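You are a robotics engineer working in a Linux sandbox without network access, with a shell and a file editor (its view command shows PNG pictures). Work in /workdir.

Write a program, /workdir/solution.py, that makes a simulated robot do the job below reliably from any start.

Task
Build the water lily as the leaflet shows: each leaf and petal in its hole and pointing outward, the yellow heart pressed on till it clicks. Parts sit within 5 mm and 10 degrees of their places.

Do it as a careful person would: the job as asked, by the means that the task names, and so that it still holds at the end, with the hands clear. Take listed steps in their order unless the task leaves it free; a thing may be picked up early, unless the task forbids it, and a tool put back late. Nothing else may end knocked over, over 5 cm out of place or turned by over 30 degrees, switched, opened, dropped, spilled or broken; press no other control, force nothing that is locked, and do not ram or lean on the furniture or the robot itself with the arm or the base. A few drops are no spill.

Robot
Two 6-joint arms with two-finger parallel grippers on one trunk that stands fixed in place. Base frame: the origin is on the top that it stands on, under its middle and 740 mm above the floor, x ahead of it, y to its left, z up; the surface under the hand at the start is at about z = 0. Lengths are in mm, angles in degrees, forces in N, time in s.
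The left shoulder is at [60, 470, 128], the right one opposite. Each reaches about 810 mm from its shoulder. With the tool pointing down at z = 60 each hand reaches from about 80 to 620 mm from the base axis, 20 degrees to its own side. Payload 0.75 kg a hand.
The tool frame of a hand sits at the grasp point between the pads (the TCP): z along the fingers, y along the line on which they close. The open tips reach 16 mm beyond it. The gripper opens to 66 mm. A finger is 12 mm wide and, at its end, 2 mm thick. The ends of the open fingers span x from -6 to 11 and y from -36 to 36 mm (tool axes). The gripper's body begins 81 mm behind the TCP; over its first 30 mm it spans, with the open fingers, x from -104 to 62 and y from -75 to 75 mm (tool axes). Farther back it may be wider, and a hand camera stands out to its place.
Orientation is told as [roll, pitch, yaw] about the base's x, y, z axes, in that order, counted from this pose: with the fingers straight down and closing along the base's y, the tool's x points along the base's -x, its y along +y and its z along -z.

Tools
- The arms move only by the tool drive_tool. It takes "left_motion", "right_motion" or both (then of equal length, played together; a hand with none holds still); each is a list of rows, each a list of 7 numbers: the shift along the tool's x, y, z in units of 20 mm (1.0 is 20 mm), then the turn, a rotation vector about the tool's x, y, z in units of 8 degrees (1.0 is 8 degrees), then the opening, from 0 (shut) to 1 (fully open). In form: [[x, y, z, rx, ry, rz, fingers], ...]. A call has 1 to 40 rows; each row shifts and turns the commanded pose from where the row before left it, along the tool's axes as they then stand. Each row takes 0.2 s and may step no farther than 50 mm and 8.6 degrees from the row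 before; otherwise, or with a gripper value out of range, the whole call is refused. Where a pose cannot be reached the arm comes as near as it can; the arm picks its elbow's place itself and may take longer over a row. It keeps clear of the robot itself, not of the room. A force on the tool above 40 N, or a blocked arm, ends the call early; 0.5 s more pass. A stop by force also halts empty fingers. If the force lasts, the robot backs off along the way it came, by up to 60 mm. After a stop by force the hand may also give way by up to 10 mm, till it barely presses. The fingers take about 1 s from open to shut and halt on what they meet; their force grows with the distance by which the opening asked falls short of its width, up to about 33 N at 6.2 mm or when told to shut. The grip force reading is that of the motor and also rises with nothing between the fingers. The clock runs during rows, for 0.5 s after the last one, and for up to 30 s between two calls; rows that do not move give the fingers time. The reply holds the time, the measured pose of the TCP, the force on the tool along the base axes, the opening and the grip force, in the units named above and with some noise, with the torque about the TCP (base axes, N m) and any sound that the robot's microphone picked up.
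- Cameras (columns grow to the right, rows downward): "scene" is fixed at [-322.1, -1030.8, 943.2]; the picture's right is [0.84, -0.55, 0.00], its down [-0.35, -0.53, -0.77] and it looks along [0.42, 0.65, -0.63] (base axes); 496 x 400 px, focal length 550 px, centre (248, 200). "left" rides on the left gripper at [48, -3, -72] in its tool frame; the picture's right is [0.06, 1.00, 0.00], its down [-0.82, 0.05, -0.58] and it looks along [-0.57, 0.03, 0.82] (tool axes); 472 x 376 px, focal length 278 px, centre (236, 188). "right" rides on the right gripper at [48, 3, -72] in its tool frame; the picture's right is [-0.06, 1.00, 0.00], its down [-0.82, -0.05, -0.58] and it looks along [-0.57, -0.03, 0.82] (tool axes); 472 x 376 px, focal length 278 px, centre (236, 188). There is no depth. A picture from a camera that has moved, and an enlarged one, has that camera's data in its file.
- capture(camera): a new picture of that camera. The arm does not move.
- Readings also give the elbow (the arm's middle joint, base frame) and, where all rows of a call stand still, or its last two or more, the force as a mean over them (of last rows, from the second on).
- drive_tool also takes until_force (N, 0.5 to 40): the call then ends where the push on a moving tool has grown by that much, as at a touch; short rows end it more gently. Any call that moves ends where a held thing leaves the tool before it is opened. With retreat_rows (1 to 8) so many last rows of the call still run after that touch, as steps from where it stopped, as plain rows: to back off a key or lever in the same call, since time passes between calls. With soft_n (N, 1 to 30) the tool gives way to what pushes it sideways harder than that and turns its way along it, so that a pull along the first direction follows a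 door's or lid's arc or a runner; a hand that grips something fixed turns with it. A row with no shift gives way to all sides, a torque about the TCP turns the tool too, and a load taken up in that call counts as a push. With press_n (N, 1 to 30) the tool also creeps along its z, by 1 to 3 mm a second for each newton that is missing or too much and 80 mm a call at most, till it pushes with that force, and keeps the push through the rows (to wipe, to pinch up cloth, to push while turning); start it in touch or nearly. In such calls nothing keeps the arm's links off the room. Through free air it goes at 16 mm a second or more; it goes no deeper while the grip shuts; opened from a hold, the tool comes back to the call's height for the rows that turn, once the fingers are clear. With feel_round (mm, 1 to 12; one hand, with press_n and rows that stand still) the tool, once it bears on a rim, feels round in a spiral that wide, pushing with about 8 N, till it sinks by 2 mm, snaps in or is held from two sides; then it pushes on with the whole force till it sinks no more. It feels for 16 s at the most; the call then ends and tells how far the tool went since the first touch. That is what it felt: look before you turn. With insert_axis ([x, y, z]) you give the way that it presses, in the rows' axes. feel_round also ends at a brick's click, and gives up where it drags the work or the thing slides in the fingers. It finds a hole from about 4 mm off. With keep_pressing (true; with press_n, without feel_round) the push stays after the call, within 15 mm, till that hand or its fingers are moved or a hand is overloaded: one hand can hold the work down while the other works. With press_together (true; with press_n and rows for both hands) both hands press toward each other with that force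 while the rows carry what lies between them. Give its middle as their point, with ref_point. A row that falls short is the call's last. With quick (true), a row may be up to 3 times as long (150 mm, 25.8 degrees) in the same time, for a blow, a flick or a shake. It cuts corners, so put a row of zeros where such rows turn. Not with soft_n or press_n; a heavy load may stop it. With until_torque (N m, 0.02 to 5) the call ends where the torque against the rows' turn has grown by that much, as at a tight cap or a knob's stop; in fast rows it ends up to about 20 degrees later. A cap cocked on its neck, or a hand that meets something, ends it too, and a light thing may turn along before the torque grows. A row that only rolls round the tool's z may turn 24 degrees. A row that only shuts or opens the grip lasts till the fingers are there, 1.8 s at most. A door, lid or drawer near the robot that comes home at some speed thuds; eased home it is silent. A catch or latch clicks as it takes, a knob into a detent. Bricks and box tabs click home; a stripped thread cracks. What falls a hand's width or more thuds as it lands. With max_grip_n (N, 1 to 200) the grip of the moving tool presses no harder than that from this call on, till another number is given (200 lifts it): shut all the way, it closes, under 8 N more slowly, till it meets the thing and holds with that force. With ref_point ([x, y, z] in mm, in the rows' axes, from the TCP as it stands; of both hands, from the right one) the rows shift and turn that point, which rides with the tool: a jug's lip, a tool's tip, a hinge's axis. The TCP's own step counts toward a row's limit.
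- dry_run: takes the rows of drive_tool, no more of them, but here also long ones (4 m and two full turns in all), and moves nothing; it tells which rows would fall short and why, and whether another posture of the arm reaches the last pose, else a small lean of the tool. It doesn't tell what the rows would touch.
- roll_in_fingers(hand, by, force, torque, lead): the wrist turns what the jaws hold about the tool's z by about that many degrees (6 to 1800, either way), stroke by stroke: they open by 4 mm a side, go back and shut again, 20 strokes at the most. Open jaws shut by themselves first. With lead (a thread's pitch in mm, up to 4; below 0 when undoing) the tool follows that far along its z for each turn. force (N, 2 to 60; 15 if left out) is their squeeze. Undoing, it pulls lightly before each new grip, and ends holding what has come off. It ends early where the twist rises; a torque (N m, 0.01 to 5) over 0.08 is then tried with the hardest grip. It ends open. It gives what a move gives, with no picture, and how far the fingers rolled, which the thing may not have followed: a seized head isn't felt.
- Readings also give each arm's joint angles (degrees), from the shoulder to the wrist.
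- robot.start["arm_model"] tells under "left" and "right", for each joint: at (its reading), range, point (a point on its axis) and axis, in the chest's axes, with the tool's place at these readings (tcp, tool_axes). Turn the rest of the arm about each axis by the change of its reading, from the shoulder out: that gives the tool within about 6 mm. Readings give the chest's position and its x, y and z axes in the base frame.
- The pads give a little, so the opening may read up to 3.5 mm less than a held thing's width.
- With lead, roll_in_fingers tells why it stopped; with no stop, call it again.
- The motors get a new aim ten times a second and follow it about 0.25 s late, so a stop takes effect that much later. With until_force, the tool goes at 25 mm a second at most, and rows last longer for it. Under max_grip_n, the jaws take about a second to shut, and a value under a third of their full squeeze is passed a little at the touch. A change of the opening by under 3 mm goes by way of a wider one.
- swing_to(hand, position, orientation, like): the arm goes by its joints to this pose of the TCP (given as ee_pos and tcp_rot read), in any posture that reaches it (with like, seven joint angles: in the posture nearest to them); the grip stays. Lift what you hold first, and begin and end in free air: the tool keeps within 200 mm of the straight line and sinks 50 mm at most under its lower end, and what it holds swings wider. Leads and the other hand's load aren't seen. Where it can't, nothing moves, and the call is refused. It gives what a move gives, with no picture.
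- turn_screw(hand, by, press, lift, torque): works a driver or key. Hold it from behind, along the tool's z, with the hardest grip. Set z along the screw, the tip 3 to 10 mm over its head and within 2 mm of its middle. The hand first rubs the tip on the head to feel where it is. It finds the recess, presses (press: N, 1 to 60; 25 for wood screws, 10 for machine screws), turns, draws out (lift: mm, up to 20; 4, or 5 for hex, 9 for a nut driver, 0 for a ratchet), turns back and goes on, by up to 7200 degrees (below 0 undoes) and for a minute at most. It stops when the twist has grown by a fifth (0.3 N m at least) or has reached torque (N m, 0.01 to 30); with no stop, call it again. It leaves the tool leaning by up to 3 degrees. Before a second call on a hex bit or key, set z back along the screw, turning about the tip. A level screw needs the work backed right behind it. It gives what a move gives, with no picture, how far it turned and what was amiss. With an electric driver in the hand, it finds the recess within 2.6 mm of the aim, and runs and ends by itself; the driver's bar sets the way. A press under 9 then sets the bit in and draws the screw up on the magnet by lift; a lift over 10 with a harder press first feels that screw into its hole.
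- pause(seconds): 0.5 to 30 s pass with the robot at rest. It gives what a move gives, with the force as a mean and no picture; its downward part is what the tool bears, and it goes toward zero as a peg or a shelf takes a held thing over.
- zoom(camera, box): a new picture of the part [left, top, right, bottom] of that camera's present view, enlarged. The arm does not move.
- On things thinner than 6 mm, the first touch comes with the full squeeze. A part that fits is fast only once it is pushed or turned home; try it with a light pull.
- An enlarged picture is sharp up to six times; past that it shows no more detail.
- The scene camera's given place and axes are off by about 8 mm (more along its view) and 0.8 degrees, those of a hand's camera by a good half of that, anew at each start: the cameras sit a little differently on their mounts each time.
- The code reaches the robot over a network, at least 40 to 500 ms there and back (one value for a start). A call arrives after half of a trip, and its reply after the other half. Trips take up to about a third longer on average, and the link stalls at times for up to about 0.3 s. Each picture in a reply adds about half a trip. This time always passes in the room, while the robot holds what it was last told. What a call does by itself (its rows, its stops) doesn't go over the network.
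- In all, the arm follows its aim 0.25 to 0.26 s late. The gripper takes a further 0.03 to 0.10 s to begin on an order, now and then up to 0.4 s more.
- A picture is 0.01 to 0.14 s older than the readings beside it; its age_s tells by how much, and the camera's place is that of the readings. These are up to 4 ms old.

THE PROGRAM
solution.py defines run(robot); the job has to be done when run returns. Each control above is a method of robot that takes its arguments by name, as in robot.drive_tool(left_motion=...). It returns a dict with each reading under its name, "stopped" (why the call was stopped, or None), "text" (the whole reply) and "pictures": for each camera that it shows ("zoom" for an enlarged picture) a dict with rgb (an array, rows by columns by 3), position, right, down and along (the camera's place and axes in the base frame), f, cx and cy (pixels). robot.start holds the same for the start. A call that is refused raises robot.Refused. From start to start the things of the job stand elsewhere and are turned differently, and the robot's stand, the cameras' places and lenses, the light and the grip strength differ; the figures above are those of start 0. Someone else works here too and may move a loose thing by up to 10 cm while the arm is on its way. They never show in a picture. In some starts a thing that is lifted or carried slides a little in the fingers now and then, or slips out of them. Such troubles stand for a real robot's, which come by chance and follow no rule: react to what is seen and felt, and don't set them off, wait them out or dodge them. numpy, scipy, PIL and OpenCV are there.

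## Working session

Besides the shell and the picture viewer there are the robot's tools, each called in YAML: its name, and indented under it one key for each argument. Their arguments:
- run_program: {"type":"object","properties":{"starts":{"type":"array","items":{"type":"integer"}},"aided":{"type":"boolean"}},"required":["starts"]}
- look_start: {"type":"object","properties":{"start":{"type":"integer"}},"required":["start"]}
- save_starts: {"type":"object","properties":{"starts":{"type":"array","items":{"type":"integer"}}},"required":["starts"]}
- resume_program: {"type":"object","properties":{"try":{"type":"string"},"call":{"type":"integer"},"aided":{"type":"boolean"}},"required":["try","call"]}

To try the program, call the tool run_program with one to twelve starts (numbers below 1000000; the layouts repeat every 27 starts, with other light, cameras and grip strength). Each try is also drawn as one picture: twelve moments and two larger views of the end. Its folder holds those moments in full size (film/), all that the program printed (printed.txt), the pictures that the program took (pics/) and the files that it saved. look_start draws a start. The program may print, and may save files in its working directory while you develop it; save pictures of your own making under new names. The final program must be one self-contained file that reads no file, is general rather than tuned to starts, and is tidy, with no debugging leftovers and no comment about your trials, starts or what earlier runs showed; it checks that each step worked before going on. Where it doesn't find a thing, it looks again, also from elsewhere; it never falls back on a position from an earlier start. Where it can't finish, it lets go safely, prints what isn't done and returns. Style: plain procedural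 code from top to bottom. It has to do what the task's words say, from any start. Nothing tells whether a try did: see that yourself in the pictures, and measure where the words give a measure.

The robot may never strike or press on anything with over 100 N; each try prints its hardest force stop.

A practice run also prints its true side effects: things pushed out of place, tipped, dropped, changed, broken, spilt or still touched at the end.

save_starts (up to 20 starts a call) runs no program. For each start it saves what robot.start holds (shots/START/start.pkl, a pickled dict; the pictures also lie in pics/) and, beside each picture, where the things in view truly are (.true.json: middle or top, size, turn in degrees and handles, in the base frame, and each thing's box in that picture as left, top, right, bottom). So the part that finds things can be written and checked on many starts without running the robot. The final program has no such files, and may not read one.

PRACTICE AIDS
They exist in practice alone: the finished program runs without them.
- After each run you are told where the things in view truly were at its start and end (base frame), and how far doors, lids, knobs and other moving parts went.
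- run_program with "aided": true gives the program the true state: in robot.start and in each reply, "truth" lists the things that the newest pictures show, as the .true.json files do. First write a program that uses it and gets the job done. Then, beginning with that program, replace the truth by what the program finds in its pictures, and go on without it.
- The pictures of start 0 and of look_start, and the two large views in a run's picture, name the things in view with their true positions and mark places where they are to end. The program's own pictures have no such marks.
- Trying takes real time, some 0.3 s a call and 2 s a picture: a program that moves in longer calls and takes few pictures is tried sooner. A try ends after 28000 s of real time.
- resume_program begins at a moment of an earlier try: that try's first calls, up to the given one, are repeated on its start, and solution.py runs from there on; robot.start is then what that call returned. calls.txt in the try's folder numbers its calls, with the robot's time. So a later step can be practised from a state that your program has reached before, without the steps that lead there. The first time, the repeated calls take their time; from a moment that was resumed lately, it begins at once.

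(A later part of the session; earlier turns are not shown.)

run_program:
  starts: [1080,1112,1140,1169,1198,1226,1254,1282,1310,1338,1367,1396]

```text
start 1080: the program ran to its end; ended at 1690 s after 667 calls; force stops 0; side effects: none; picture: runs/016_start1080/film.png
truly, at the start (base frame, mm): lily pad middle [367.0, -130.0, 23.0], turned -56.0 degrees; lily leaf middle [259.0, -464.0, 24.0], turned 11.0 degrees; lily leaf middle [220.0, -215.0, 5.0], turned -180.0 degrees; lily leaf middle [429.0, -357.0, 13.0], turned 37.0 degrees; large petal middle [424.0, 17.0, 18.0], turned 125.0 degrees; large petal middle [314.0, 169.0, 11.0], turned -31.0 degrees; large petal middle [298.0, 281.0, 11.0], turned -84.0 degrees; large petal middle [146.0, 200.0, 3.0], turned -63.0 degrees; large petal middle [339.0, 434.0, 3.0], turned -40.0 degrees; small petal middle [209.0, -54.0, 4.0], turned -24.0 degrees; small petal middle [346.0, -545.0, 4.0], turned 41.0 degrees; small petal middle [485.0, -268.0, 4.0], turned -39.0 degrees; small petal middle [220.0, -570.0, 4.0], turned 88.0 degrees; lily heart middle [426.0, 282.0, 26.0], turned -146.0 degrees; leaf board middle [345.0, -395.0, 12.0], turned -90.0 degrees; petal board middle [350.0, 170.0, 12.0], turned -85.0 degrees
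truly, at the end (base frame, mm): lily pad middle [368.0, -130.0, 23.0], turned -55.0 degrees; lily leaf middle [292.0, -183.0, 20.0], turned 125.0 degrees; lily leaf middle [399.0, -42.0, 20.0], turned -19.0 degrees; lily leaf middle [461.0, -131.0, 20.0], turned -91.0 degrees; large petal middle [293.0, -128.0, 28.0], turned 89.0 degrees; large petal middle [430.0, -86.0, 28.0], turned -55.0 degrees; large petal middle [429.0, -175.0, 28.0], turned -127.0 degrees; large petal middle [346.0, -58.0, 28.0], turned 17.0 degrees; large petal middle [344.0, -201.0, 28.0], turned 161.0 degrees; small petal middle [409.0, -130.0, 48.0], turned -91.0 degrees; small petal middle [336.0, -105.0, 48.0], turned 54.0 degrees; small petal middle [380.0, -169.0, 48.0], turned -163.0 degrees; small petal middle [335.0, -153.0, 48.0], turned 125.0 degrees; small petal middle [381.0, -91.0, 48.0], turned -19.0 degrees; lily heart middle [368.0, -130.0, 51.0], turned -66.0 degrees; leaf board middle [345.0, -395.0, 12.0], turned -90.0 degrees
The water lily is built.

start 1112: the program ran to its end; ended at 1232 s after 532 calls; force stops 0; side effects: none; picture: runs/016_start1112/film.png
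truly, at the start (base frame, mm): lily pad middle [239.0, -3.0, 23.0], turned -142.0 degrees; lily leaf middle [215.0, -461.0, 5.0], turned 84.0 degrees; lily leaf middle [377.0, -343.0, 20.0], turned 83.0 degrees; lily leaf middle [585.0, -290.0, 5.0], turned 170.0 degrees; large petal middle [310.0, 156.0, 8.0], turned -163.0 degrees; large petal middle [95.0, 227.0, 3.0], turned -42.0 degrees; large petal middle [416.0, 410.0, 4.0], turned -74.0 degrees; large petal middle [435.0, 176.0, 7.0], turned 71.0 degrees; large petal middle [331.0, 424.0, 3.0], turned -101.0 degrees; small petal middle [274.0, -156.0, 4.0], turned 92.0 degrees; small petal middle [425.0, -147.0, 8.0], turned 161.0 degrees; small petal middle [196.0, -337.0, 4.0], turned -156.0 degrees; small petal middle [411.0, -231.0, 12.0], turned -19.0 degrees; small petal middle [393.0, -417.0, 8.0], turned -42.0 degrees; lily heart middle [329.0, 251.0, 26.0], turned -15.0 degrees; leaf board middle [345.0, -295.0, 12.0], turned -90.0 degrees
truly, at the end (base frame, mm): lily pad middle [240.0, -2.0, 23.0], turned -141.0 degrees; lily leaf middle [330.0, -27.0, 20.0], turned -105.0 degrees; lily leaf middle [182.0, 71.0, 20.0], turned 39.0 degrees; lily leaf middle [245.0, -95.0, 20.0], turned -177.0 degrees; large petal middle [237.0, 73.0, 28.0], turned 3.0 degrees; large petal middle [287.0, -61.0, 28.0], turned -141.0 degrees; large petal middle [311.0, 24.0, 28.0], turned -69.0 degrees; large petal middle [168.0, 18.0, 28.0], turned 75.0 degrees; large petal middle [199.0, -65.0, 28.0], turned 147.0 degrees; small petal middle [263.0, 32.0, 48.0], turned -34.0 degrees; small petal middle [279.0, -13.0, 48.0], turned -106.0 degrees; small petal middle [242.0, -43.0, 48.0], turned -177.0 degrees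; small petal middle [215.0, 30.0, 48.0], turned 38.0 degrees; small petal middle [202.0, -16.0, 48.0], turned 111.0 degrees; lily heart middle [240.0, -2.0, 51.0], turned 110.0 degrees; leaf board middle [345.0, -295.0, 12.0], turned -90.0 degrees
The water lily is built.

start 1140: the program ran to its end; ended at 1609 s after 695 calls; force stops 0; side effects: none; picture: runs/016_start1140/film.png
truly, at the start (base frame, mm): lily pad middle [379.0, 45.0, 23.0], turned 95.0 degrees; lily leaf middle [354.0, -245.0, 13.0], turned 102.0 degrees; lily leaf middle [511.0, -173.0, 12.0], turned 164.0 degrees; large petal middle [178.0, 324.0, 3.0], turned 170.0 degrees; large petal middle [165.0, 57.0, 3.0], turned 171.0 degrees; large petal middle [142.0, 163.0, 3.0], turned 107.0 degrees; large petal middle [444.0, 396.0, 11.0], turned -105.0 degrees; large petal middle [219.0, 453.0, 3.0], turned 93.0 degrees; small petal middle [170.0, -306.0, 4.0], turned 131.0 degrees; small petal middle [280.0, -397.0, 12.0], turned -74.0 degrees; small petal middle [310.0, -441.0, 4.0], turned -115.0 degrees; small petal middle [247.0, -2.0, 4.0], turned -61.0 degrees; small petal middle [199.0, -106.0, 4.0], turned 120.0 degrees; lily heart middle [417.0, 184.0, 18.0], turned -7.0 degrees; leaf board middle [345.0, -245.0, 12.0], turned -90.0 degrees; lily leaflet middle [615.0, 105.0, 133.0], turned -88.0 degrees
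truly, at the end (base frame, mm): lily pad middle [381.0, 43.0, 23.0], turned 96.0 degrees; lily leaf middle [474.0, 52.0, 20.0], turned -84.0 degrees; lily leaf middle [311.0, -19.0, 20.0], turned 131.0 degrees; lily leaf middle [301.0, 90.0, 20.0], turned 60.0 degrees; large petal middle [438.0, 93.0, 28.0], turned -48.0 degrees; large petal middle [306.0, 36.0, 28.0], turned 96.0 degrees; large petal middle [365.0, -31.0, 28.0], turned 168.0 degrees; large petal middle [446.0, 5.0, 28.0], turned -120.0 degrees; large petal middle [351.0, 112.0, 28.0], turned 24.0 degrees; small petal middle [346.0, 64.0, 48.0], turned 60.0 degrees; small petal middle [397.0, 5.0, 48.0], turned -156.0 degrees; small petal middle [390.0, 83.0, 48.0], turned -13.0 degrees; small petal middle [351.0, 15.0, 48.0], turned 132.0 degrees; small petal middle [422.0, 47.0, 48.0], turned -84.0 degrees; lily heart middle [381.0, 43.0, 51.0], turned 4.0 degrees; petal board middle [373.0, 339.0, 12.0], turned -91.0 degrees
The water lily is built.

start 1169: the program ran to its end; ended at 1673 s after 670 calls; force stops 0; side effects: none; picture: runs/016_start1169/film.png
truly, at the start (base frame, mm): lily pad middle [317.0, 117.0, 23.0], turned -3.0 degrees; lily leaf middle [170.0, -287.0, 8.0], turned -40.0 degrees; lily leaf middle [92.0, -190.0, 5.0], turned -132.0 degrees; lily leaf middle [359.0, -167.0, 20.0], turned 90.0 degrees; large petal middle [309.0, 481.0, 8.0], turned -9.0 degrees; large petal middle [78.0, 338.0, 3.0], turned 2.0 degrees; large petal middle [385.0, 257.0, 9.0], turned 112.0 degrees; large petal middle [281.0, 359.0, 11.0], turned 164.0 degrees; large petal middle [402.0, 518.0, 8.0], turned -36.0 degrees; small petal middle [176.0, -137.0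, 20.0], turned 71.0 degrees; small petal middle [194.0, -21.0, 4.0], turned -163.0 degrees; small petal middle [450.0, -203.0, 4.0], turned -95.0 degrees; small petal middle [273.0, -127.0, 12.0], turned -173.0 degrees; small petal middle [212.0, -215.0, 21.0], turned 164.0 degrees; lily heart middle [228.0, 436.0, 26.0], turned -55.0 degrees; lily leaflet middle [557.0, 143.0, 133.0], turned -86.0 degrees
truly, at the end (base frame, mm): lily pad middle [320.0, 113.0, 23.0], turned -3.0 degrees; lily leaf middle [268.0, 191.0, 20.0], turned 33.0 degrees; lily leaf middle [378.0, 186.0, 20.0], turned -39.0 degrees; lily leaf middle [315.0, 20.0, 20.0], turned 177.0 degrees; large petal middle [249.0, 140.0, 28.0], turned 69.0 degrees; large petal middle [273.0, 55.0, 28.0], turned 141.0 degrees; large petal middle [392.0, 133.0, 28.0], turned -75.0 degrees; large petal middle [361.0, 51.0, 28.0], turned -147.0 degrees; large petal middle [323.0, 189.0, 28.0], turned -3.0 degrees; small petal middle [297.0, 148.0, 48.0], turned 33.0 degrees; small petal middle [280.0, 103.0, 48.0], turned 105.0 degrees; small petal middle [317.0, 73.0, 48.0], turned 177.0 degrees; small petal middle [358.0, 99.0, 48.0], turned -110.0 degrees; small petal middle [345.0, 145.0, 48.0], turned -39.0 degrees; lily heart middle [320.0, 113.0, 51.0], turned -13.0 degrees; petal board middle [307.0, 378.0, 12.0], turned -90.0 degrees
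The water lily is built.

start 1198: the program ran to its end; ended at 1749 s after 723 calls; force stops 0; side effects: none; picture: runs/016_start1198/film.png
truly, at the start (base frame, mm): lily pad middle [364.0, 159.0, 23.0], turned 151.0 degrees; lily leaf middle [177.0, -47.0, 5.0], turned 17.0 degrees; lily leaf middle [304.0, -93.0, 13.0], turned -109.0 degrees; large petal middle [457.0, 402.0, 8.0], turned -53.0 degrees; large petal middle [317.0, 611.0, 3.0], turned -54.0 degrees; large petal middle [458.0, 496.0, 8.0], turned -65.0 degrees; large petal middle [197.0, 184.0, 3.0], turned -161.0 degrees; large petal middle [219.0, 362.0, 17.0], turned 91.0 degrees; small petal middle [207.0, -203.0, 4.0], turned -166.0 degrees; small petal middle [220.0, 53.0, 4.0], turned -176.0 degrees; small petal middle [443.0, -317.0, 4.0], turned -175.0 degrees; small petal middle [466.0, -76.0, 9.0], turned -80.0 degrees; small petal middle [290.0, -276.0, 8.0], turned 28.0 degrees; lily heart middle [189.0, 290.0, 18.0], turned 124.0 degrees; leaf board middle [345.0, -145.0, 12.0], turned -90.0 degrees; petal board middle [354.0, 410.0, 12.0], turned -89.0 degrees
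truly, at the end (base frame, mm): lily pad middle [373.0, 151.0, 23.0], turned 149.0 degrees; lily leaf middle [421.0, 231.0, 20.0], turned -31.0 degrees; lily leaf middle [382.0, 58.0, 20.0], turned -175.0 degrees; lily leaf middle [288.0, 114.0, 20.0], turned 113.0 degrees; large petal middle [423.0, 94.0, 28.0], turned -139.0 degrees; large petal middle [300.0, 168.0, 28.0], turned 77.0 degrees; large petal middle [335.0, 86.0, 28.0], turned 149.0 degrees; large petal middle [366.0, 226.0, 28.0], turned 5.0 degrees; large petal middle [442.0, 181.0, 28.0], turned -67.0 degrees; small petal middle [377.0, 110.0, 48.0], turned -175.0 degrees; small petal middle [394.0, 186.0, 48.0], turned -31.0 degrees; small petal middle [414.0, 142.0, 47.0], turned -103.0 degrees; small petal middle [346.0, 182.0, 48.0], turned 41.0 degrees; small petal middle [335.0, 135.0, 48.0], turned 113.0 degrees; lily heart middle [373.0, 151.0, 51.0], turned 155.0 degrees; petal board middle [354.0, 410.0, 12.0], turned -89.0 degrees
The water lily is built.

start 1226: the program ran to its end; ended at 1364 s after 594 calls; force stops 0; side effects: none; picture: runs/016_start1226/film.png
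truly, at the start (base frame, mm): lily pad middle [334.0, 41.0, 23.0], turned -67.0 degrees; lily leaf middle [90.0, 90.0, 5.0], turned 76.0 degrees; lily leaf middle [455.0, -303.0, 16.0], turned 115.0 degrees; large petal middle [187.0, 240.0, 3.0], turned 2.0 degrees; large petal middle [270.0, 347.0, 11.0], turned -107.0 degrees; large petal middle [379.0, 197.0, 3.0], turned 94.0 degrees; large petal middle [4.0, 303.0, 3.0], turned 108.0 degrees; large petal middle [378.0, 319.0, 31.0], turned -78.0 degrees; small petal middle [176.0, -83.0, 4.0], turned -95.0 degrees; small petal middle [331.0, -454.0, 4.0], turned 156.0 degrees; small petal middle [141.0, 28.0, 4.0], turned 41.0 degrees; small petal middle [175.0, -198.0, 8.0], turned -23.0 degrees; small petal middle [380.0, -129.0, 8.0], turned -152.0 degrees; lily heart middle [262.0, 192.0, 18.0], turned -122.0 degrees; leaf board middle [295.0, -245.0, 12.0], turned -90.0 degrees; lily leaflet middle [575.0, 32.0, 133.0], turned -92.0 degrees
truly, at the end (base frame, mm): lily pad middle [336.0, 40.0, 23.0], turned -66.0 degrees; lily leaf middle [383.0, 120.0, 20.0], turned -30.0 degrees; lily leaf middle [251.0, 3.0, 20.0], turned 114.0 degrees; lily leaf middle [427.0, 20.0, 20.0], turned -102.0 degrees; large petal middle [386.0, -16.0, 28.0], turned -138.0 degrees; large petal middle [263.0, 56.0, 28.0], turned 78.0 degrees; large petal middle [329.0, 115.0, 28.0], turned 6.0 degrees; large petal middle [405.0, 70.0, 28.0], turned -66.0 degrees; large petal middle [298.0, -25.0, 28.0], turned 150.0 degrees; small petal middle [309.0, 71.0, 48.0], turned 42.0 degrees; small petal middle [357.0, 75.0, 48.0], turned -30.0 degrees; small petal middle [341.0, -1.0, 48.0], turned -174.0 degrees; small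 petal middle [299.0, 23.0, 48.0], turned 114.0 degrees; small petal middle [376.0, 31.0, 48.0], turned -102.0 degrees; lily heart middle [336.0, 40.0, 51.0], turned -95.0 degrees; petal board middle [320.0, 348.0, 12.0], turned -78.0 degrees
The water lily is built.

start 1254: the program ran to its end; ended at 1711 s after 709 calls; force stops 0; side effects: none; picture: runs/016_start1254/film.png
truly, at the start (base frame, mm): lily pad middle [393.0, 59.0, 23.0], turned 147.0 degrees; lily leaf middle [342.0, -92.0, 20.0], turned -90.0 degrees; lily leaf middle [180.0, -174.0, 5.0], turned 129.0 degrees; lily leaf middle [429.0, -167.0, 13.0], turned 39.0 degrees; large petal middle [353.0, 496.0, 8.0], turned 1.0 degrees; large petal middle [467.0, 469.0, 21.0], turned 81.0 degrees; large petal middle [171.0, 288.0, 3.0], turned -75.0 degrees; large petal middle [478.0, 351.0, 8.0], turned -99.0 degrees; large petal middle [153.0, 179.0, 3.0], turned -150.0 degrees; small petal middle [250.0, 23.0, 4.0], turned -38.0 degrees; small petal middle [225.0, 129.0, 4.0], turned 45.0 degrees; small petal middle [368.0, -333.0, 20.0], turned -94.0 degrees; small petal middle [322.0, -322.0, 9.0], turned 177.0 degrees; small petal middle [171.0, -298.0, 4.0], turned 67.0 degrees; lily heart middle [187.0, -70.0, 18.0], turned 68.0 degrees; leaf board middle [345.0, -195.0, 12.0], turned -90.0 degrees
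truly, at the end (base frame, mm): lily pad middle [393.0, 61.0, 23.0], turned 148.0 degrees; lily leaf middle [398.0, -32.0, 20.0], turned -177.0 degrees; lily leaf middle [306.0, 27.0, 20.0], turned 112.0 degrees; lily leaf middle [442.0, 140.0, 20.0], turned -32.0 degrees; large petal middle [440.0, 3.0, 28.0], turned -140.0 degrees; large petal middle [352.0, -2.0, 28.0], turned 148.0 degrees; large petal middle [320.0, 80.0, 28.0], turned 76.0 degrees; large petal middle [463.0, 88.0, 28.0], turned -68.0 degrees; large petal middle [388.0, 136.0, 28.0], turned 4.0 degrees; small petal middle [355.0, 46.0, 48.0], turned 112.0 degrees; small petal middle [414.0, 95.0, 48.0], turned -32.0 degrees; small petal middle [395.0, 20.0, 48.0], turned -176.0 degrees; small petal middle [367.0, 92.0, 48.0], turned 40.0 degrees; small petal middle [432.0, 51.0, 48.0], turned -105.0 degrees; lily heart middle [393.0, 61.0, 51.0], turned 1.0 degrees; petal board middle [360.0, 392.0, 12.0], turned -86.0 degrees
The water lily is built.

start 1282: the program ran to its end; ended at 1554 s after 620 calls; force stops 0; side effects: none; picture: runs/016_start1282/film.png
truly, at the start (base frame, mm): lily pad middle [219.0, 5.0, 23.0], turned -6.0 degrees; lily leaf middle [72.0, -186.0, 5.0], turned 16.0 degrees; lily leaf middle [303.0, -497.0, 5.0], turned -171.0 degrees; lily leaf middle [212.0, -175.0, 9.0], turned 74.0 degrees; large petal middle [391.0, 485.0, 3.0], turned -59.0 degrees; large petal middle [286.0, 190.0, 26.0], turned 91.0 degrees; large petal middle [96.0, 218.0, 3.0], turned 58.0 degrees; large petal middle [478.0, 86.0, 3.0], turned -16.0 degrees; large petal middle [337.0, 164.0, 7.0], turned 42.0 degrees; small petal middle [405.0, -50.0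, 4.0], turned 8.0 degrees; small petal middle [355.0, 65.0, 4.0], turned 38.0 degrees; small petal middle [327.0, -325.0, 12.0], turned 47.0 degrees; small petal middle [300.0, -141.0, 4.0], turned 95.0 degrees; small petal middle [208.0, -246.0, 8.0], turned -91.0 degrees; lily heart middle [477.0, -29.0, 18.0], turned -142.0 degrees; leaf board middle [345.0, -295.0, 12.0], turned -90.0 degrees
truly, at the end (base frame, mm): lily pad middle [220.0, 14.0, 23.0], turned -7.0 degrees; lily leaf middle [282.0, 83.0, 20.0], turned -43.0 degrees; lily leaf middle [174.0, 95.0, 20.0], turned 29.0 degrees; lily leaf middle [209.0, -79.0, 20.0], turned 173.0 degrees; large petal middle [256.0, -52.0, 28.0], turned -151.0 degrees; large petal middle [169.0, -42.0, 28.0], turned 137.0 degrees; large petal middle [151.0, 45.0, 28.0], turned 65.0 degrees; large petal middle [293.0, 29.0, 28.0], turned -79.0 degrees; large petal middle [228.0, 89.0, 28.0], turned -7.0 degrees; small petal middle [215.0, -27.0, 48.0], turned 173.0 degrees; small petal middle [179.0, 6.0, 48.0], turned 102.0 degrees; small petal middle [199.0, 50.0, 48.0], turned 30.0 degrees; small petal middle [257.0, -3.0, 48.0], turned -114.0 degrees; small petal middle [247.0, 44.0, 48.0], turned -42.0 degrees; lily heart middle [220.0, 14.0, 51.0], turned 58.0 degrees; leaf board middle [345.0, -295.0, 12.0], turned -90.0 degrees
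The water lily is built.

start 1310: the program ran to its end; ended at 1425 s after 617 calls; force stops 0; side effects: none; picture: runs/016_start1310/film.png
truly, at the start (base frame, mm): lily pad middle [172.0, 245.0, 23.0], turned 1.0 degrees; lily leaf middle [466.0, -16.0, 9.0], turned -98.0 degrees; lily leaf middle [397.0, -291.0, 5.0], turned 68.0 degrees; lily leaf middle [150.0, -62.0, 5.0], turned 17.0 degrees; large petal middle [149.0, 644.0, 3.0], turned 4.0 degrees; large petal middle [301.0, 253.0, 3.0], turned 23.0 degrees; large petal middle [409.0, 303.0, 3.0], turned 86.0 degrees; large petal middle [436.0, 398.0, 11.0], turned -178.0 degrees; large petal middle [427.0, 637.0, 3.0], turned -138.0 degrees; small petal middle [395.0, -114.0, 22.0], turned 98.0 degrees; small petal middle [185.0, 59.0, 4.0], turned 14.0 degrees; small petal middle [243.0, 124.0, 4.0], turned -72.0 degrees; small petal middle [349.0, 59.0, 4.0], turned 41.0 degrees; small petal middle [501.0, -78.0, 4.0], turned -98.0 degrees; lily heart middle [393.0, 186.0, 18.0], turned 75.0 degrees; leaf board middle [345.0, -95.0, 12.0], turned -90.0 degrees
truly, at the end (base frame, mm): lily pad middle [173.0, 242.0, 23.0], turned 1.0 degrees; lily leaf middle [227.0, 318.0, 20.0], turned -35.0 degrees; lily leaf middle [117.0, 316.0, 20.0], turned 37.0 degrees; lily leaf middle [175.0, 149.0, 20.0], turned -179.0 degrees; large petal middle [218.0, 182.0, 28.0], turned -143.0 degrees; large petal middle [101.0, 264.0, 28.0], turned 73.0 degrees; large petal middle [130.0, 180.0, 28.0], turned 145.0 degrees; large petal middle [172.0, 317.0, 28.0], turned 1.0 degrees; large petal middle [244.0, 266.0, 28.0], turned -71.0 degrees; small petal middle [148.0,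 275.0, 48.0], turned 37.0 degrees; small petal middle [212.0, 230.0, 48.0], turned -107.0 degrees; small petal middle [197.0, 276.0, 48.0], turned -35.0 degrees; small petal middle [135.0, 228.0, 48.0], turned 109.0 degrees; small petal middle [174.0, 201.0, 48.0], turned -179.0 degrees; lily heart middle [173.0, 242.0, 51.0], turned -35.0 degrees; petal board middle [345.0, 475.0, 12.0], turned -90.0 degrees
The water lily is built.

start 1338: the program ran to its end; ended at 2069 s after 762 calls; force stops 0; side effects: none; picture: runs/016_start1338/film.png
truly, at the start (base frame, mm): lily pad middle [212.0, 70.0, 23.0], turned -14.0 degrees; lily leaf middle [364.0, 110.0, 5.0], turned -2.0 degrees; lily leaf middle [494.0, -125.0, 16.0], turned 118.0 degrees; lily leaf middle [459.0, -229.0, 13.0], turned 7.0 degrees; large petal middle [228.0, 453.0, 3.0], turned -165.0 degrees; large petal middle [464.0, 324.0, 11.0], turned -29.0 degrees; large petal middle [175.0, 343.0, 3.0], turned 41.0 degrees; large petal middle [477.0, 126.0, 3.0], turned -42.0 degrees; large petal middle [289.0, 251.0, 9.0], turned 32.0 degrees; small petal middle [362.0, -147.0, 19.0], turned -155.0 degrees; small petal middle [313.0, -227.0, 22.0], turned 157.0 degrees; small petal middle [157.0, -113.0, 4.0], turned 60.0 degrees; small petal middle [167.0, -294.0, 4.0], turned 59.0 degrees; small petal middle [431.0, 16.0, 4.0], turned -58.0 degrees; lily heart middle [379.0, 489.0, 26.0], turned -162.0 degrees; leaf board middle [360.0, -208.0, 12.0], turned -87.0 degrees
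truly, at the end (base frame, mm): lily pad middle [212.0, 67.0, 23.0], turned -14.0 degrees; lily leaf middle [190.0, -23.0, 20.0], turned 166.0 degrees; lily leaf middle [176.0, 153.0, 20.0], turned 22.0 degrees; lily leaf middle [283.0, 127.0, 20.0], turned -50.0 degrees; large petal middle [287.0, 72.0, 28.0], turned -86.0 degrees; large petal middle [240.0, -3.0, 28.0], turned -158.0 degrees; large petal middle [154.0, 18.0, 28.0], turned 130.0 degrees; large petal middle [230.0, 140.0, 28.0], turned -14.0 degrees; large petal middle [148.0, 107.0, 28.0], turned 58.0 degrees; small petal middle [196.0, 105.0, 48.0], turned 22.0 degrees; small petal middle [171.0, 64.0, 48.0], turned 94.0 degrees; small petal middle [202.0, 27.0, 48.0], turned 166.0 degrees; small petal middle [243.0, 94.0, 48.0], turned -50.0 degrees; small petal middle [246.0, 46.0, 48.0], turned -122.0 degrees; lily heart middle [212.0, 67.0, 51.0], turned 41.0 degrees; petal board middle [385.0, 372.0, 12.0], turned -86.0 degrees
The water lily is built.

start 1367: the program ran to its end; ended at 1705 s after 716 calls; force stops 0; side effects: none; picture: runs/016_start1367/film.png
truly, at the start (base frame, mm): lily pad middle [359.0, 210.0, 23.0], turned -90.0 degrees; lily leaf middle [192.0, 217.0, 5.0], turned 158.0 degrees; lily leaf middle [169.0, -70.0, 5.0], turned 5.0 degrees; lily leaf middle [339.0, -274.0, 5.0], turned -87.0 degrees; large petal middle [129.0, 595.0, 3.0], turned 118.0 degrees; large petal middle [231.0, 523.0, 11.0], turned -16.0 degrees; large petal middle [344.0, 563.0, 11.0], turned -56.0 degrees; large petal middle [200.0, 403.0, 3.0], turned -10.0 degrees; small petal middle [495.0, -115.0, 4.0], turned -135.0 degrees; small petal middle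 [468.0, 39.0, 4.0], turned 56.0 degrees; small petal middle [269.0, -273.0, 4.0], turned -113.0 degrees; small petal middle [178.0, -210.0, 4.0], turned 134.0 degrees; lily heart middle [476.0, 233.0, 18.0], turned 45.0 degrees; leaf board middle [345.0, -95.0, 12.0], turned -90.0 degrees; lily leaflet middle [615.0, 229.0, 133.0], turned -88.0 degrees; petal board middle [345.0, 475.0, 12.0], turned -90.0 degrees
truly, at the end (base frame, mm): lily pad middle [362.0, 208.0, 23.0], turned -90.0 degrees; lily leaf middle [438.0, 262.0, 20.0], turned -54.0 degrees; lily leaf middle [269.0, 208.0, 20.0], turned 90.0 degrees; lily leaf middle [437.0, 153.0, 20.0], turned -126.0 degrees; large petal middle [386.0, 279.0, 28.0], turned -18.0 degrees; large petal middle [301.0, 252.0, 28.0], turned 54.0 degrees; large petal middle [386.0, 136.0, 28.0], turned -162.0 degrees; large petal middle [301.0, 164.0, 28.0], turned 126.0 degrees; large petal middle [437.0, 207.0, 28.0], turned -90.0 degrees; small petal middle [350.0, 246.0, 48.0], turned 18.0 degrees; small petal middle [395.0, 232.0, 48.0], turned -54.0 degrees; small petal middle [349.0, 169.0, 48.0], turned 162.0 degrees; small petal middle [395.0, 184.0, 48.0], turned -126.0 degrees; small petal middle [321.0, 208.0, 48.0], turned 90.0 degrees; lily heart middle [362.0, 208.0, 51.0], turned 125.0 degrees; petal board middle [345.0, 475.0, 12.0], turned -90.0 degrees
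The water lily is built.

start 1396: the program ran to its end; ended at 1570 s after 668 calls; force stops 0; side effects: none; picture: runs/016_start1396/film.png
truly, at the start (base frame, mm): lily pad middle [339.0, 81.0, 23.0], turned -169.0 degrees; lily leaf middle [321.0, -80.0, 8.0], turned 173.0 degrees; lily leaf middle [409.0, -159.0, 13.0], turned 15.0 degrees; lily leaf middle [168.0, -124.0, 5.0], turned 163.0 degrees; large petal middle [327.0, 327.0, 11.0], turned -154.0 degrees; large petal middle [235.0, 496.0, 16.0], turned 131.0 degrees; large petal middle [247.0, 242.0, 8.0], turned -163.0 degrees; large petal middle [398.0, 466.0, 11.0], turned -111.0 degrees; large petal middle [496.0, 293.0, 14.0], turned 133.0 degrees; small petal middle [202.0, -3.0, 4.0], turned 0.0 degrees; small petal middle [442.0, -255.0, 8.0], turned 92.0 degrees; small petal middle [183.0, 37.0, 4.0], turned 117.0 degrees; small petal middle [293.0, -333.0, 9.0], turned -177.0 degrees; small petal middle [337.0, -243.0, 12.0], turned -135.0 degrees; lily heart middle [168.0, 147.0, 18.0], turned -120.0 degrees; leaf board middle [345.0, -195.0, 12.0], turned -90.0 degrees
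truly, at the end (base frame, mm): lily pad middle [338.0, 81.0, 23.0], turned -170.0 degrees; lily leaf middle [298.0, -3.0, 20.0], turned 154.0 degrees; lily leaf middle [405.0, 16.0, 20.0], turned -134.0 degrees; lily leaf middle [322.0, 173.0, 20.0], turned 10.0 degrees; large petal middle [272.0, 46.0, 28.0], turned 118.0 degrees; large petal middle [284.0, 133.0, 28.0], turned 46.0 degrees; large petal middle [413.0, 71.0, 28.0], turned -98.0 degrees; large petal middle [351.0, 7.0, 28.0], turned -170.0 degrees; large petal middle [371.0, 149.0, 28.0], turned -26.0 degrees; small petal middle [374.0, 100.0, 48.0], turned -62.0 degrees; small petal middle [298.0, 86.0, 48.0], turned 83.0 degrees; small petal middle [320.0, 44.0, 48.0], turned 154.0 degrees; small petal middle [331.0, 121.0, 48.0], turned 11.0 degrees; small petal middle [368.0, 53.0, 48.0], turned -134.0 degrees; lily heart middle [338.0, 81.0, 51.0], turned 48.0 degrees; petal board middle [345.0, 375.0, 12.0], turned -90.0 degrees
The water lily is built.
```

```bash
cd /workdir/runs; for d in 016_start*; do echo "== $d  picks $(grep -c PICK $d/trace.txt) lay $(grep -c 'lay down' $d/trace.txt) ins $(grep -c 'peg ends' $d/trace.txt)"; grep -E "Setback|note|INJECT|EARLY|GONE|WAY OUT|real |seated 13" $d/trace.txt | cut -c1-150; done
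```

```text
== 016_start1080  picks 21 lay 7 ins 14
   c659 note: ['snap']
310 c664 t1675 seated 13 0.92/53 [-0.1 -0.1 1. 0.3 0. 0. ]
325 c666 t1679 seated 13 0.93/53 [-0. -0.1 1.2 0.3 0.2 0. ]
real 1824 cpu 242 sim 1690 calls 667
== 016_start1112  picks 15 lay 1 ins 14
   c524 note: ['snap']
261 c529 t1219 seated 13 0.98/50 [ 0. -0. 1.5 0.1 0.1 0. ]
276 c531 t1224 seated 13 0.98/50 [-0. -0. 2. 0.1 -0.1 0. ]
real 1389 cpu 168 sim 1232 calls 532
== 016_start1140  picks 21 lay 6 ins 13
## Setback: the right arm stopped in row 9 (right hand): the held thing left the tool; the commanded pose is now the measured one.
311 c678 t1563 INJECT short press
313 c683 t1572 seated 13 0.99/50 [-0.1 -0. 1.4 0.2 -0.3 0. ]
   c690 note: ['snap']
329 c694 t1601 seated 13 0.99/50 [ 0. -0. 0.5 0.1 0. 0. ]
real 1772 cpu 264 sim 1609 calls 695
== 016_start1169  picks 21 lay 6 ins 14
## Setback: a large petal is not seen where it was.
177 c383 t999 WAY OUT [ -0. -15. 3.]
   c662 note: ['snap']
311 c667 t1662 seated 13 0.99/50 [ 0. 0. 2. -0.1 0.1 -0. ]
326 c669 t1666 seated 13 0.98/50 [ 0. -0. 3.4 0.1 0. 0. ]
real 1789 cpu 234 sim 1673 calls 670
== 016_start1198  picks 21 lay 7 ins 19
   c715 note: ['snap']
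340 c720 t1737 seated 13 0.99/50 [-0. -0. 2.8 -0. -0. -0. ]
355 c722 t1740 seated 13 GONE 0.99/50 [-0.1 -0. 4.9 0. -0.3 -0. ]
real 1808 cpu 246 sim 1749 calls 723
== 016_start1226  picks 17 lay 3 ins 14
281 c578 t1322 INJECT short press
283 c583 t1330 seated 13 0.99/50 [ 0. -0. 1.4 0. 0. 0. ]
   c589 note: ['snap']
299 c593 t1358 seated 13 0.99/50 [ 0. 0. 0.2 -0.1 0.1 -0. ]
real 1594 cpu 201 sim 1364 calls 594
== 016_start1254  picks 18 lay 4 ins 14
## Setback: there was no leaf to pick up.
306 c693 t1667 INJECT short press
308 c698 t1676 seated 13 0.99/50 [-0. 0.1 2.2 -0.4 -0.2 -0. ]
   c704 note: ['snap']
324 c708 t1705 seated 13 0.99/50 [-0. 0. 2. -0.1 -0.2 -0. ]
real 1739 cpu 239 sim 1711 calls 709
== 016_start1282  picks 16 lay 2 ins 24
## Setback: a heart did not go into its place.
   c611 note: ['snap']
323 c616 t1536 seated 13 0.99/50 [-0. -0. 1.7 0.2 -0.2 -0. ]
338 c618 t1540 seated 13 0.99/50 [-0. 0. 2.8 -0.1 -0. -0. ]
real 1607 cpu 188 sim 1553 calls 620
== 016_start1310  picks 18 lay 4 ins 13
287 c600 t1382 INJECT short press
289 c605 t1390 seated 13 0.99/50 [-0. -0.1 1.4 0.3 -0.2 -0. ]
   c612 note: ['snap']
305 c616 t1418 seated 13 0.99/50 [ 0. -0. 1.2 0.1 0.1 0. ]
real 1641 cpu 210 sim 1425 calls 617
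== 016_start1338  picks 23 lay 8 ins 13
## Setback: there was no leaf to pick up.
   c258 note: ['thud']
## Setback: the right arm stopped in row 26 (right hand): the held thing left the tool; the commanded pose is now the measured one.
## Setback: a large petal is not seen where it was.
187 c440 t1274 WAY OUT [13. -8. 3.]
## Setback: the right arm stopped in row 1 (right hand): the held thing left the tool; the commanded pose is now the measured one.
335 c745 t2021 INJECT short press
337 c750 t2029 seated 13 0.99/50 [ 0.1 -0. 2.9 0.2 0.2 0. ]
   c757 note: ['snap']
353 c761 t2062 seated 13 0.98/50 [ 0.1 -0. 2.6 0.1 0.2 -0. ]
real 1950 cpu 300 sim 2069 calls 762
== 016_start1367  picks 23 lay 9 ins 17
106 c253 t659 PICK heart left [483. 226. 0.] tilt 0 cost 0.0 lean 0 y EARLY
   c708 note: ['snap']
341 c713 t1696 seated 13 0.99/50 [-0. 0. 0.8 -0. -0. 0.1]
356 c715 t1699 seated 13 0.99/50 [-0. 0. 1.3 -0. -0. 0. ]
real 1821 cpu 250 sim 1705 calls 716
== 016_start1396  picks 20 lay 6 ins 15
   c660 note: ['snap']
312 c665 t1561 seated 13 0.99/50 [-0. 0. 0.5 -0. -0.1 -0. ]
327 c667 t1564 seated 13 0.99/50 [-0. 0. 0.9 -0.1 -0.1 0. ]
real 1719 cpu 249 sim 1570 calls 668
```

```bash
cd /workdir/runs; grep -E "PICK|deliver|peg ends|Setback" 016_start1282/trace.txt | cut -c1-120; echo; grep -E "PICK|deliver|peg ends|Setback" 016_start1198/trace.txt | grep -B2 -A1 -E "peg ends.* 1[0-9]\.[0-9 ]\]" | cut -c1-120
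```

```text
44 c127 t403 PICK leaf right [ 300. -473. 13.] tilt 19 cost 0.4 lean 4 x
49 c139 t429 deliver seat 2 cost 0.2
56 c147 t451 peg ends [-0.3 0.4 0.3] aim -1 False
59 c152 t462 PICK leaf right [ 80. -210. 14.] tilt 20 cost 0.4 lean 4 x
64 c163 t482 deliver seat 1 cost 0.1
71 c175 t507 peg ends [-0.1 0.7 2.2] aim -1 False
74 c180 t518 PICK leaf right [ 236. -182. 22.] tilt 28 cost 0.8 lean 4 x
79 c191 t543 deliver seat 0 cost 0.2
86 c202 t573 peg ends [-0.1 0.2 0.4] aim -1 False
89 c207 t582 PICK large petal left [120. 205. 12.] tilt 39 cost 2.0 lean 12 x
94 c219 t615 deliver seat 6 cost 0.8
101 c227 t633 peg ends [-0. 0.3 0.3] aim -1 False
104 c232 t643 PICK large petal left [375. 472. 12.] tilt 39 cost 1.3 lean 12 x
109 c244 t672 deliver seat 3 cost 0.8
116 c252 t691 peg ends [-0.3 -0.3 0.2] aim -1 False
119 c257 t703 PICK large petal left [474. 60. 12.] tilt 39 cost 1.4 lean 17 x
124 c269 t727 deliver seat 4 cost 1.0
131 c276 t744 peg ends [ 0.4 -0.6 0.3] aim -1 False
134 c281 t754 PICK large petal left [357. 145. 12.] tilt 32 cost 2.5 lean 7 x
139 c295 t783 deliver seat 5 cost 1.6
146 c305 t804 peg ends [-0.3 -0.1 0.2] aim -1 False
149 c310 t815 PICK large petal left [281. 167. 16.] tilt 91 cost 30.3 lean 75 y
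154 c328 t860 deliver seat 7 cost inf lay down 14.6 [115. 315. 14.] up [-0.3 -0.6 0.8]
157 c337 t896 PICK large petal left [121. 317. 12.] tilt 39 cost 1.3 lean 12 x
162 c348 t918 deliver seat 7 cost 0.8
169 c357 t938 peg ends [-0.3 0.4 0.3] aim -1 False
172 c362 t949 PICK small petal left [410. -71. 10.] tilt 60 cost 2.9 lean 21 x
177 c374 t980 deliver seat 8 cost 1.2
184 c384 t1006 peg ends [0.4 0. 0.6] aim -1 False
187 c389 t1018 PICK small petal right [ 189. -245. 11.] tilt 52 cost 2.9 lean 16 x
192 c402 t1049 deliver seat 10 cost 0.7
199 c410 t1068 peg ends [ 0.2 0.1 -0.2] aim -1 False
202 c415 t1079 PICK small petal right [ 321. -140. 10.] tilt 60 cost 3.0 lean 16 x
207 c427 t1108 deliver seat 9 cost 0.9
214 c434 t1130 peg ends [-0. 0.6 0.5] aim -1 False
217 c439 t1140 PICK small petal right [ 343. -340. 19.] tilt 60 cost 4.6 lean 21 x
222 c450 t1167 deliver seat 11 cost 1.4
229 c460 t1189 peg ends [ 0.7 3.4 12. ] aim -1 False
234 c466 t1200 peg ends [ 1.3 4.4 12. ] aim -1 False
239 c472 t1212 peg ends [ 3.1 6.4 13.5] aim -1 False
244 c480 t1227 peg ends [ 0.9 6. 13.4] aim -1 False
249 c487 t1240 peg ends [1.2 0.2 0.6] aim -1 False
252 c492 t1251 PICK small petal left [370. 48. 10.] tilt 60 cost 9.9 lean 26 x
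257 c507 t1293 deliver seat 12 cost 10.8
264 c518 t1318 peg ends [-0.1 0.3 0.3] aim -1 False
267 c523 t1327 PICK heart right [480. -30. -1.] tilt 1 cost 1.2 lean 15 x
272 c535 t1355 deliver seat 13 cost 0.6
279 c544 t1376 peg ends [-0.7 1.3 12.8] aim -1 False
284 c550 t1387 peg ends [-0.3 1.6 12.4] aim -1 False
289 c555 t1397 peg ends [ 0.8 0.8 12.1] aim -1 False
294 c561 t1408 peg ends [-0.3 2.6 12. ] aim -1 False
299 c568 t1420 peg ends [-0.4 2.4 12.7] aim -1 False
304 c574 t1431 peg ends [-0.3 0.6 12.1] aim -1 False
## Setback: a heart did not go into its place.
306 c580 t1440 deliver seat 13 cost inf lay down 8.0 [ 115. -175. 2.] up [-0. 0.1 1. ]
309 c589 t1470 PICK heart right [ 123. -176. 0.] tilt 0 cost 0.0 lean 0 x
314 c601 t1499 deliver seat 13 cost 0.0
321 c611 t1527 peg ends [ 0.3 0.3 -0.1] aim -1 True

152 c328 t843 PICK large petal left [440. 391. 20.] tilt 47 cost 1.9 lean 12 x
157 c343 t872 deliver seat 6 cost 1.1
164 c354 t895 peg ends [ 3.4 -4. 12.7] aim -1 False
169 c359 t904 peg ends [ 3.5 -3.4 12.8] aim -1 False
174 c370 t920 peg ends [ 2.8 -3.4 12.6] aim -1 False
180 c378 t934 peg ends [ 1.1 -2.6 3.3] aim -7 False
--
283 c604 t1486 PICK small petal left [177. 25. 10.] tilt 59 cost 3.6 lean 16 x
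288 c617 t1514 deliver seat 12 cost 1.1
295 c626 t1532 peg ends [ 4.3 -3.3 14.1] aim -1 False
300 c631 t1540 peg ends [-0.5 -0.6 1.6] aim -1 False
```

```bash
cd /workdir/runs; for s in 1254 1338; do echo == $s; grep -E "inspect leaf|taken as|survey|PICK leaf|Setback|sight" 016_start$s/trace.txt | grep -v "^[0-9] \|^1[0-5] " | cut -c1-110 | head -50; done
```

```text
== 1254
27 c94 t281 taken as leaf 0.50/114 [452. 451. 16.] tilt 92
37 c115 t348 inspect leaf 0.90/63 [ 200. -156. 11.] tilt 18
38 c117 t353 inspect leaf 0.92/124 [ 200. -156. 14.] tilt 20
39 c119 t360 inspect leaf 0.97/56 [315. -89. 21.] tilt 4
40 c121 t365 inspect leaf 0.88/130 [315. -89. 22.] tilt 6
53 c147 t441 PICK leaf right [315. -89. 22.] tilt 6 cost 0.3 lean 6 x
68 c175 t495 PICK leaf right [ 200. -156. 14.] tilt 20 cost 0.8 lean 1 x
83 c205 t553 PICK leaf left [452. 451. 16.] tilt 92 cost 24.2 lean 80 y
89 c224 t614 inspect leaf 0.51/66 [256. 573. 10.] tilt 33
90 c226 t618 inspect leaf 0.31/145 [256. 574. 12.] tilt 32
91 c226 t618 taken as large petal 0.90/161 [249. 569. 13.] tilt 39
92 c232 t641 survey 3
93 c234 t646 sight pad 0.91/267 [392. 63. -0.] tilt 0
94 c270 t746 survey 17
95 c273 t756 sight petal board 0.95/161 [358. 396. -0.] tilt 0
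96 c276 t766 sight leaf board 0.96/244 [ 346. -192. -0.] tilt 0
97 c278 t770 inspect leaf 0.97/58 [ 446. -183. 21.] tilt 19
98 c280 t775 inspect leaf 0.85/131 [ 446. -183. 21.] tilt 20
## Setback: there was no leaf to pick up.
99 c282 t779 PICK leaf right [ 446. -183. 21.] tilt 20 cost 3.1 lean 34 x
309 c700 t1680 sight pad 0.78/152 [393. 64. -0.] tilt 0
== 1338
26 c89 t288 inspect leaf 0.94/60 [359. 84. 14.] tilt 20
27 c91 t293 inspect leaf 0.86/134 [359. 84. 14.] tilt 20
28 c94 t306 inspect leaf 0.94/60 [ 458. -255. 21.] tilt 19
29 c96 t312 inspect leaf 0.87/140 [ 458. -255. 22.] tilt 20
30 c98 t320 inspect leaf 0.77/53 [ 501. -149. 9.] tilt 91
31 c100 t324 inspect leaf 0.65/136 [ 501. -149. 9.] tilt 92
32 c100 t324 taken as leaf 0.65/136 [ 501. -149. 9.] tilt 92
45 c126 t420 PICK leaf right [ 458. -255. 22.] tilt 20 cost 1.0 lean 19 x
60 c154 t482 PICK leaf left [359. 84. 14.] tilt 20 cost 1.1 lean 4 x
75 c180 t546 sight pad 0.90/270 [206. 68. -0.] tilt 0
76 c211 t639 survey 15
77 c214 t649 sight petal board 0.94/157 [381. 371. -0.] tilt 0
78 c217 t660 sight leaf board 0.94/218 [ 354. -210. -0.] tilt 0
79 c219 t666 inspect leaf 0.86/49 [ 500. -149. 13.] tilt 89
80 c221 t671 inspect leaf 0.69/134 [ 500. -149. 9.] tilt 93
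81 c221 t671 taken as leaf 0.69/134 [ 500. -149. 9.] tilt 93
## Setback: there was no leaf to pick up.
82 c223 t682 PICK leaf right [ 500. -149. 9.] tilt 93 cost 80.0 lean 90 z
88 c243 t740 inspect leaf 0.73/63 [ 134. -203. 2.] tilt 91
89 c245 t745 inspect leaf 0.72/133 [ 132. -203. 9.] tilt 91
90 c245 t745 taken as leaf 0.72/133 [ 132. -203. 9.] tilt 91
91 c245 t745 PICK leaf right [ 132. -203. 9.] tilt 91 cost 21.5 lean 70 y
## Setback: the right arm stopped in row 26 (right hand): the held thing left the tool; the commanded pose is 
97 c263 t802 inspect leaf 0.92/66 [ 373. -458. 20.] tilt 172
98 c265 t807 inspect leaf 0.79/143 [ 373. -459. 16.] tilt 174
99 c265 t807 PICK leaf right [ 373. -459. 16.] tilt 174 cost 27.0 lean 119 x
105 c287 t883 inspect leaf 0.94/64 [ 290. -430. 13.] tilt 19
106 c289 t888 inspect leaf 0.80/127 [ 290. -430. 14.] tilt 19
107 c289 t888 PICK leaf right [ 290. -430. 14.] tilt 19 cost 1.0 lean 19 x
## Setback: a large petal is not seen where it was.
141 c355 t1040 survey 2
144 c359 t1050 taken as large petal 0.73/172 [467. 210. 16.] tilt 158
## Setback: the right arm stopped in row 1 (right hand): the held thing left the tool; the commanded pose is n
297 c673 t1836 survey 3
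338 c752 t2034 sight pad 0.77/145 [207. 67. -0.] tilt 0
```

```bash
cd /workdir/dev; awk '$1>=222 && $1<=249' ../runs/016_start1282/trace.txt | cut -c1-110;  awk '$1>=272 && $1<=304' ../runs/016_start1282/trace.txt | cut -c1-110; cat rep.py | head -30; python rep.py 016_start1282 225 226 231 275 276 281
```

```text
222 c450 t1167 deliver seat 11 cost 1.4
223 c452 t1172 check hold 0.91/27 [-0. -0.1 0.1 0. -0.1 -0. ]
224 c452 t1172 check pad 0.86/58 [-1. 0.2 -0.2 0.2 0.1 0.2]
225 c454 t1177 check hold 0.89/26 [-0. -0.1 0.1 -0.2 -0.1 0.2]
226 c454 t1177 check pad 0.83/56 [-0.3 -0.1 0.2 -0. -0. 0.1]
227 c458 t1184 peg at [ 0.3 -0.2 14.8]
228 c459 t1186 peg at [ 0.5 1.5 12.4]
229 c460 t1189 peg ends [ 0.7 3.4 12. ] aim -1 False
230 c462 t1191 check hold 0.81/27 [ 0. -0. 0. -0.2 0. 0.1]
231 c462 t1191 check pad 0.83/59 [-2.5 -0.2 0.1 -0. -0.1 -0.4]
232 c464 t1195 peg at [ 0.2 0.1 15.2]
233 c465 t1198 peg at [ 0.8 1. 12.2]
234 c466 t1200 peg ends [ 1.3 4.4 12. ] aim -1 False
235 c468 t1202 check hold 0.87/27 [-0. -0.1 0.1 -0.1 -0.1 0.1]
236 c468 t1202 check pad 0.83/59 [-4.2 0.7 -0.1 0.1 -0. -0.7]
237 c470 t1207 peg at [ 0.3 -0.1 16.1]
238 c471 t1209 peg at [ 2.5 3.2 13.7]
239 c472 t1212 peg ends [ 3.1 6.4 13.5] aim -1 False
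240 c474 t1214 check hold 0.89/27 [-0. 0. 0. 0. -0.1 0. ]
241 c474 t1214 check pad 0.83/59 [ 0.2 0.2 -0.1 0. 0. -0. ]
242 c478 t1222 peg at [ 0.5 0. 16. ]
243 c479 t1224 peg at [-0.2 1.2 13.7]
244 c480 t1227 peg ends [ 0.9 6. 13.4] aim -1 False
245 c482 t1229 check hold 0.85/27 [-0. -0.1 0. -0.1 0. 0. ]
246 c482 t1229 check pad 0.83/57 [-0.2 -0.1 0.1 0. 0. -0. ]
247 c485 t1235 peg at [ 0.5 -0.3 15.3]
248 c486 t1237 peg at [ 1.1 -0.3 12.2]
249 c487 t1240 peg ends [1.2 0.2 0.6] aim -1 False
272 c535 t1355 deliver seat 13 cost 0.6
273 c537 t1362 check hold slid 0.88/33 [-1.5 3.5 2. 7.9 2.7 0.2]
274 c537 t1362 check pad 0.79/74 [ 0.2 0.2 -0.1 -0. 0.1 -0. ]
275 c539 t1366 check hold 0.91/33 [-0. -0. -0.1 -0. 0. 0. ]
276 c539 t1366 check pad 0.74/68 [ 0.2 -0.3 -0.1 -0. 0. -0. ]
277 c542 t1371 peg at [ 0.1 -0. 13.2]
278 c543 t1373 peg at [-0.3 -0.2 12.8]
279 c544 t1376 peg ends [-0.7 1.3 12.8] aim -1 False
280 c546 t1378 check hold 0.92/33 [-0. 0. -0.1 -0. 0. 0. ]
281 c546 t1378 check pad 0.74/68 [ 0.6 0. 0.2 -0. -0.1 0.1]
282 c548 t1382 peg at [-0.2 -0.2 14.9]
283 c549 t1385 peg at [ 0.1 0.2 12.6]
284 c550 t1387 peg ends [-0.3 1.6 12.4] aim -1 False
285 c552 t1389 check hold 0.92/33 [ 0. -0. -0.1 -0. 0. 0. ]
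286 c552 t1389 check pad 0.75/69 [-0.7 -0. -0.1 -0. 0.1 -0.1]
287 c553 t1392 peg at [-0.4 -0.2 14.3]
288 c554 t1394 peg at [-0.1 -0.9 12.4]
289 c555 t1397 peg ends [ 0.8 0.8 12.1] aim -1 False
290 c557 t1399 check hold 0.92/33 [-0. -0. 0. -0. 0. 0.]
291 c557 t1399 check pad 0.75/68 [-0.5 -0.1 -0.1 0.1 0.1 -0. ]
292 c559 t1403 peg at [ 0.2 -0.2 14.6]
293 c560 t1405 peg at [-0.1 0.4 12.6]
294 c561 t1408 peg ends [-0.3 2.6 12. ] aim -1 False
295 c563 t1410 check hold 0.93/33 [-0. 0. -0. -0. 0. 0.]
296 c563 t1410 check pad 0.75/69 [-0. 0.1 -0.2 -0. 0. 0. ]
297 c566 t1415 peg at [-0. 0.3 13.9]
298 c567 t1417 peg at [-0.2 1. 12.8]
299 c568 t1420 peg ends [-0.4 2.4 12.7] aim -1 False
300 c570 t1422 check hold 0.92/33 [-0. -0. 0.1 -0. 0. 0. ]
301 c570 t1422 check pad 0.77/67 [ 0.2 0. 0.2 0. -0.1 0. ]
302 c572 t1427 peg at [-0.3 0.2 14.2]
303 c573 t1429 peg at [-0.4 0.1 12.4]
304 c574 t1431 peg ends [-0.3 0.6 12.1] aim -1 False
from common import *
def replies(r): return pickle.load(open(glob.glob(f'/workdir/runs/{r}')[0]+'/replies.pkl','rb'))
def logs(r): return [l for f in sorted(glob.glob(f'/workdir/runs/{r}/log*.pkl')) for l in pickle.load(open(f,'rb'))]
def log(r,i): return pickle.load(open(f'/workdir/runs/{r}/log{i//40:02d}.pkl','rb'))[i%40]
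def job_of(l):
    job=Record(arms=l['arms'],fixtures=l['fixtures'],filled=l['filled'],table=l['table'],parts=l['parts'],effort=0,blanks=[],tries=[],clicked=False,lost=[],marks={},sightings=[],misfit=0)
    for a in job.arms:
        if a.held: a.held=min(job.parts,key=lambda p:abs(p.pose-a.held.pose).sum())
    return job
def views_of(l,hid=True):
    out=[]
    for d in l['views']:
        v=make_view(dec(d['pic']),d['camera']); v.arm=l['arms'][d['hand']=='right']; v.joints=d['joints']; v.P=d['P']
        if hid: v.hidden=cv2.imdecode(d['hidden'],0)
        else: hide_fingers(v,tool_pose(v.arm,v.joints),v.arm.opening)
        out.append(v)
    return out
def overlay(l):
    ims=[]
    for v in views_of(l):
        im=draw(v,[])
        for P,c in list(zip(v.P,[(255,0,0),(0,0,255)]))[::-1]:
            for u in P: cv2.circle(im,(int(round(u[0])),int(round(u[1]))),1,c,-1)
        cv2.putText(im,l['text'][:55],(3,14),0,0.45,(255,255,0),1); ims.append(im)
    return ims
def track(r):
    R=replies(r); C={}; out=[]
    for i,(n,k,o) in enumerate(R):
        if n=='swing_to': C[k['hand']]=pose(turn('xyz',k['orientation'])@DOWN,k['position'])
        if n=='drive_tool':
```

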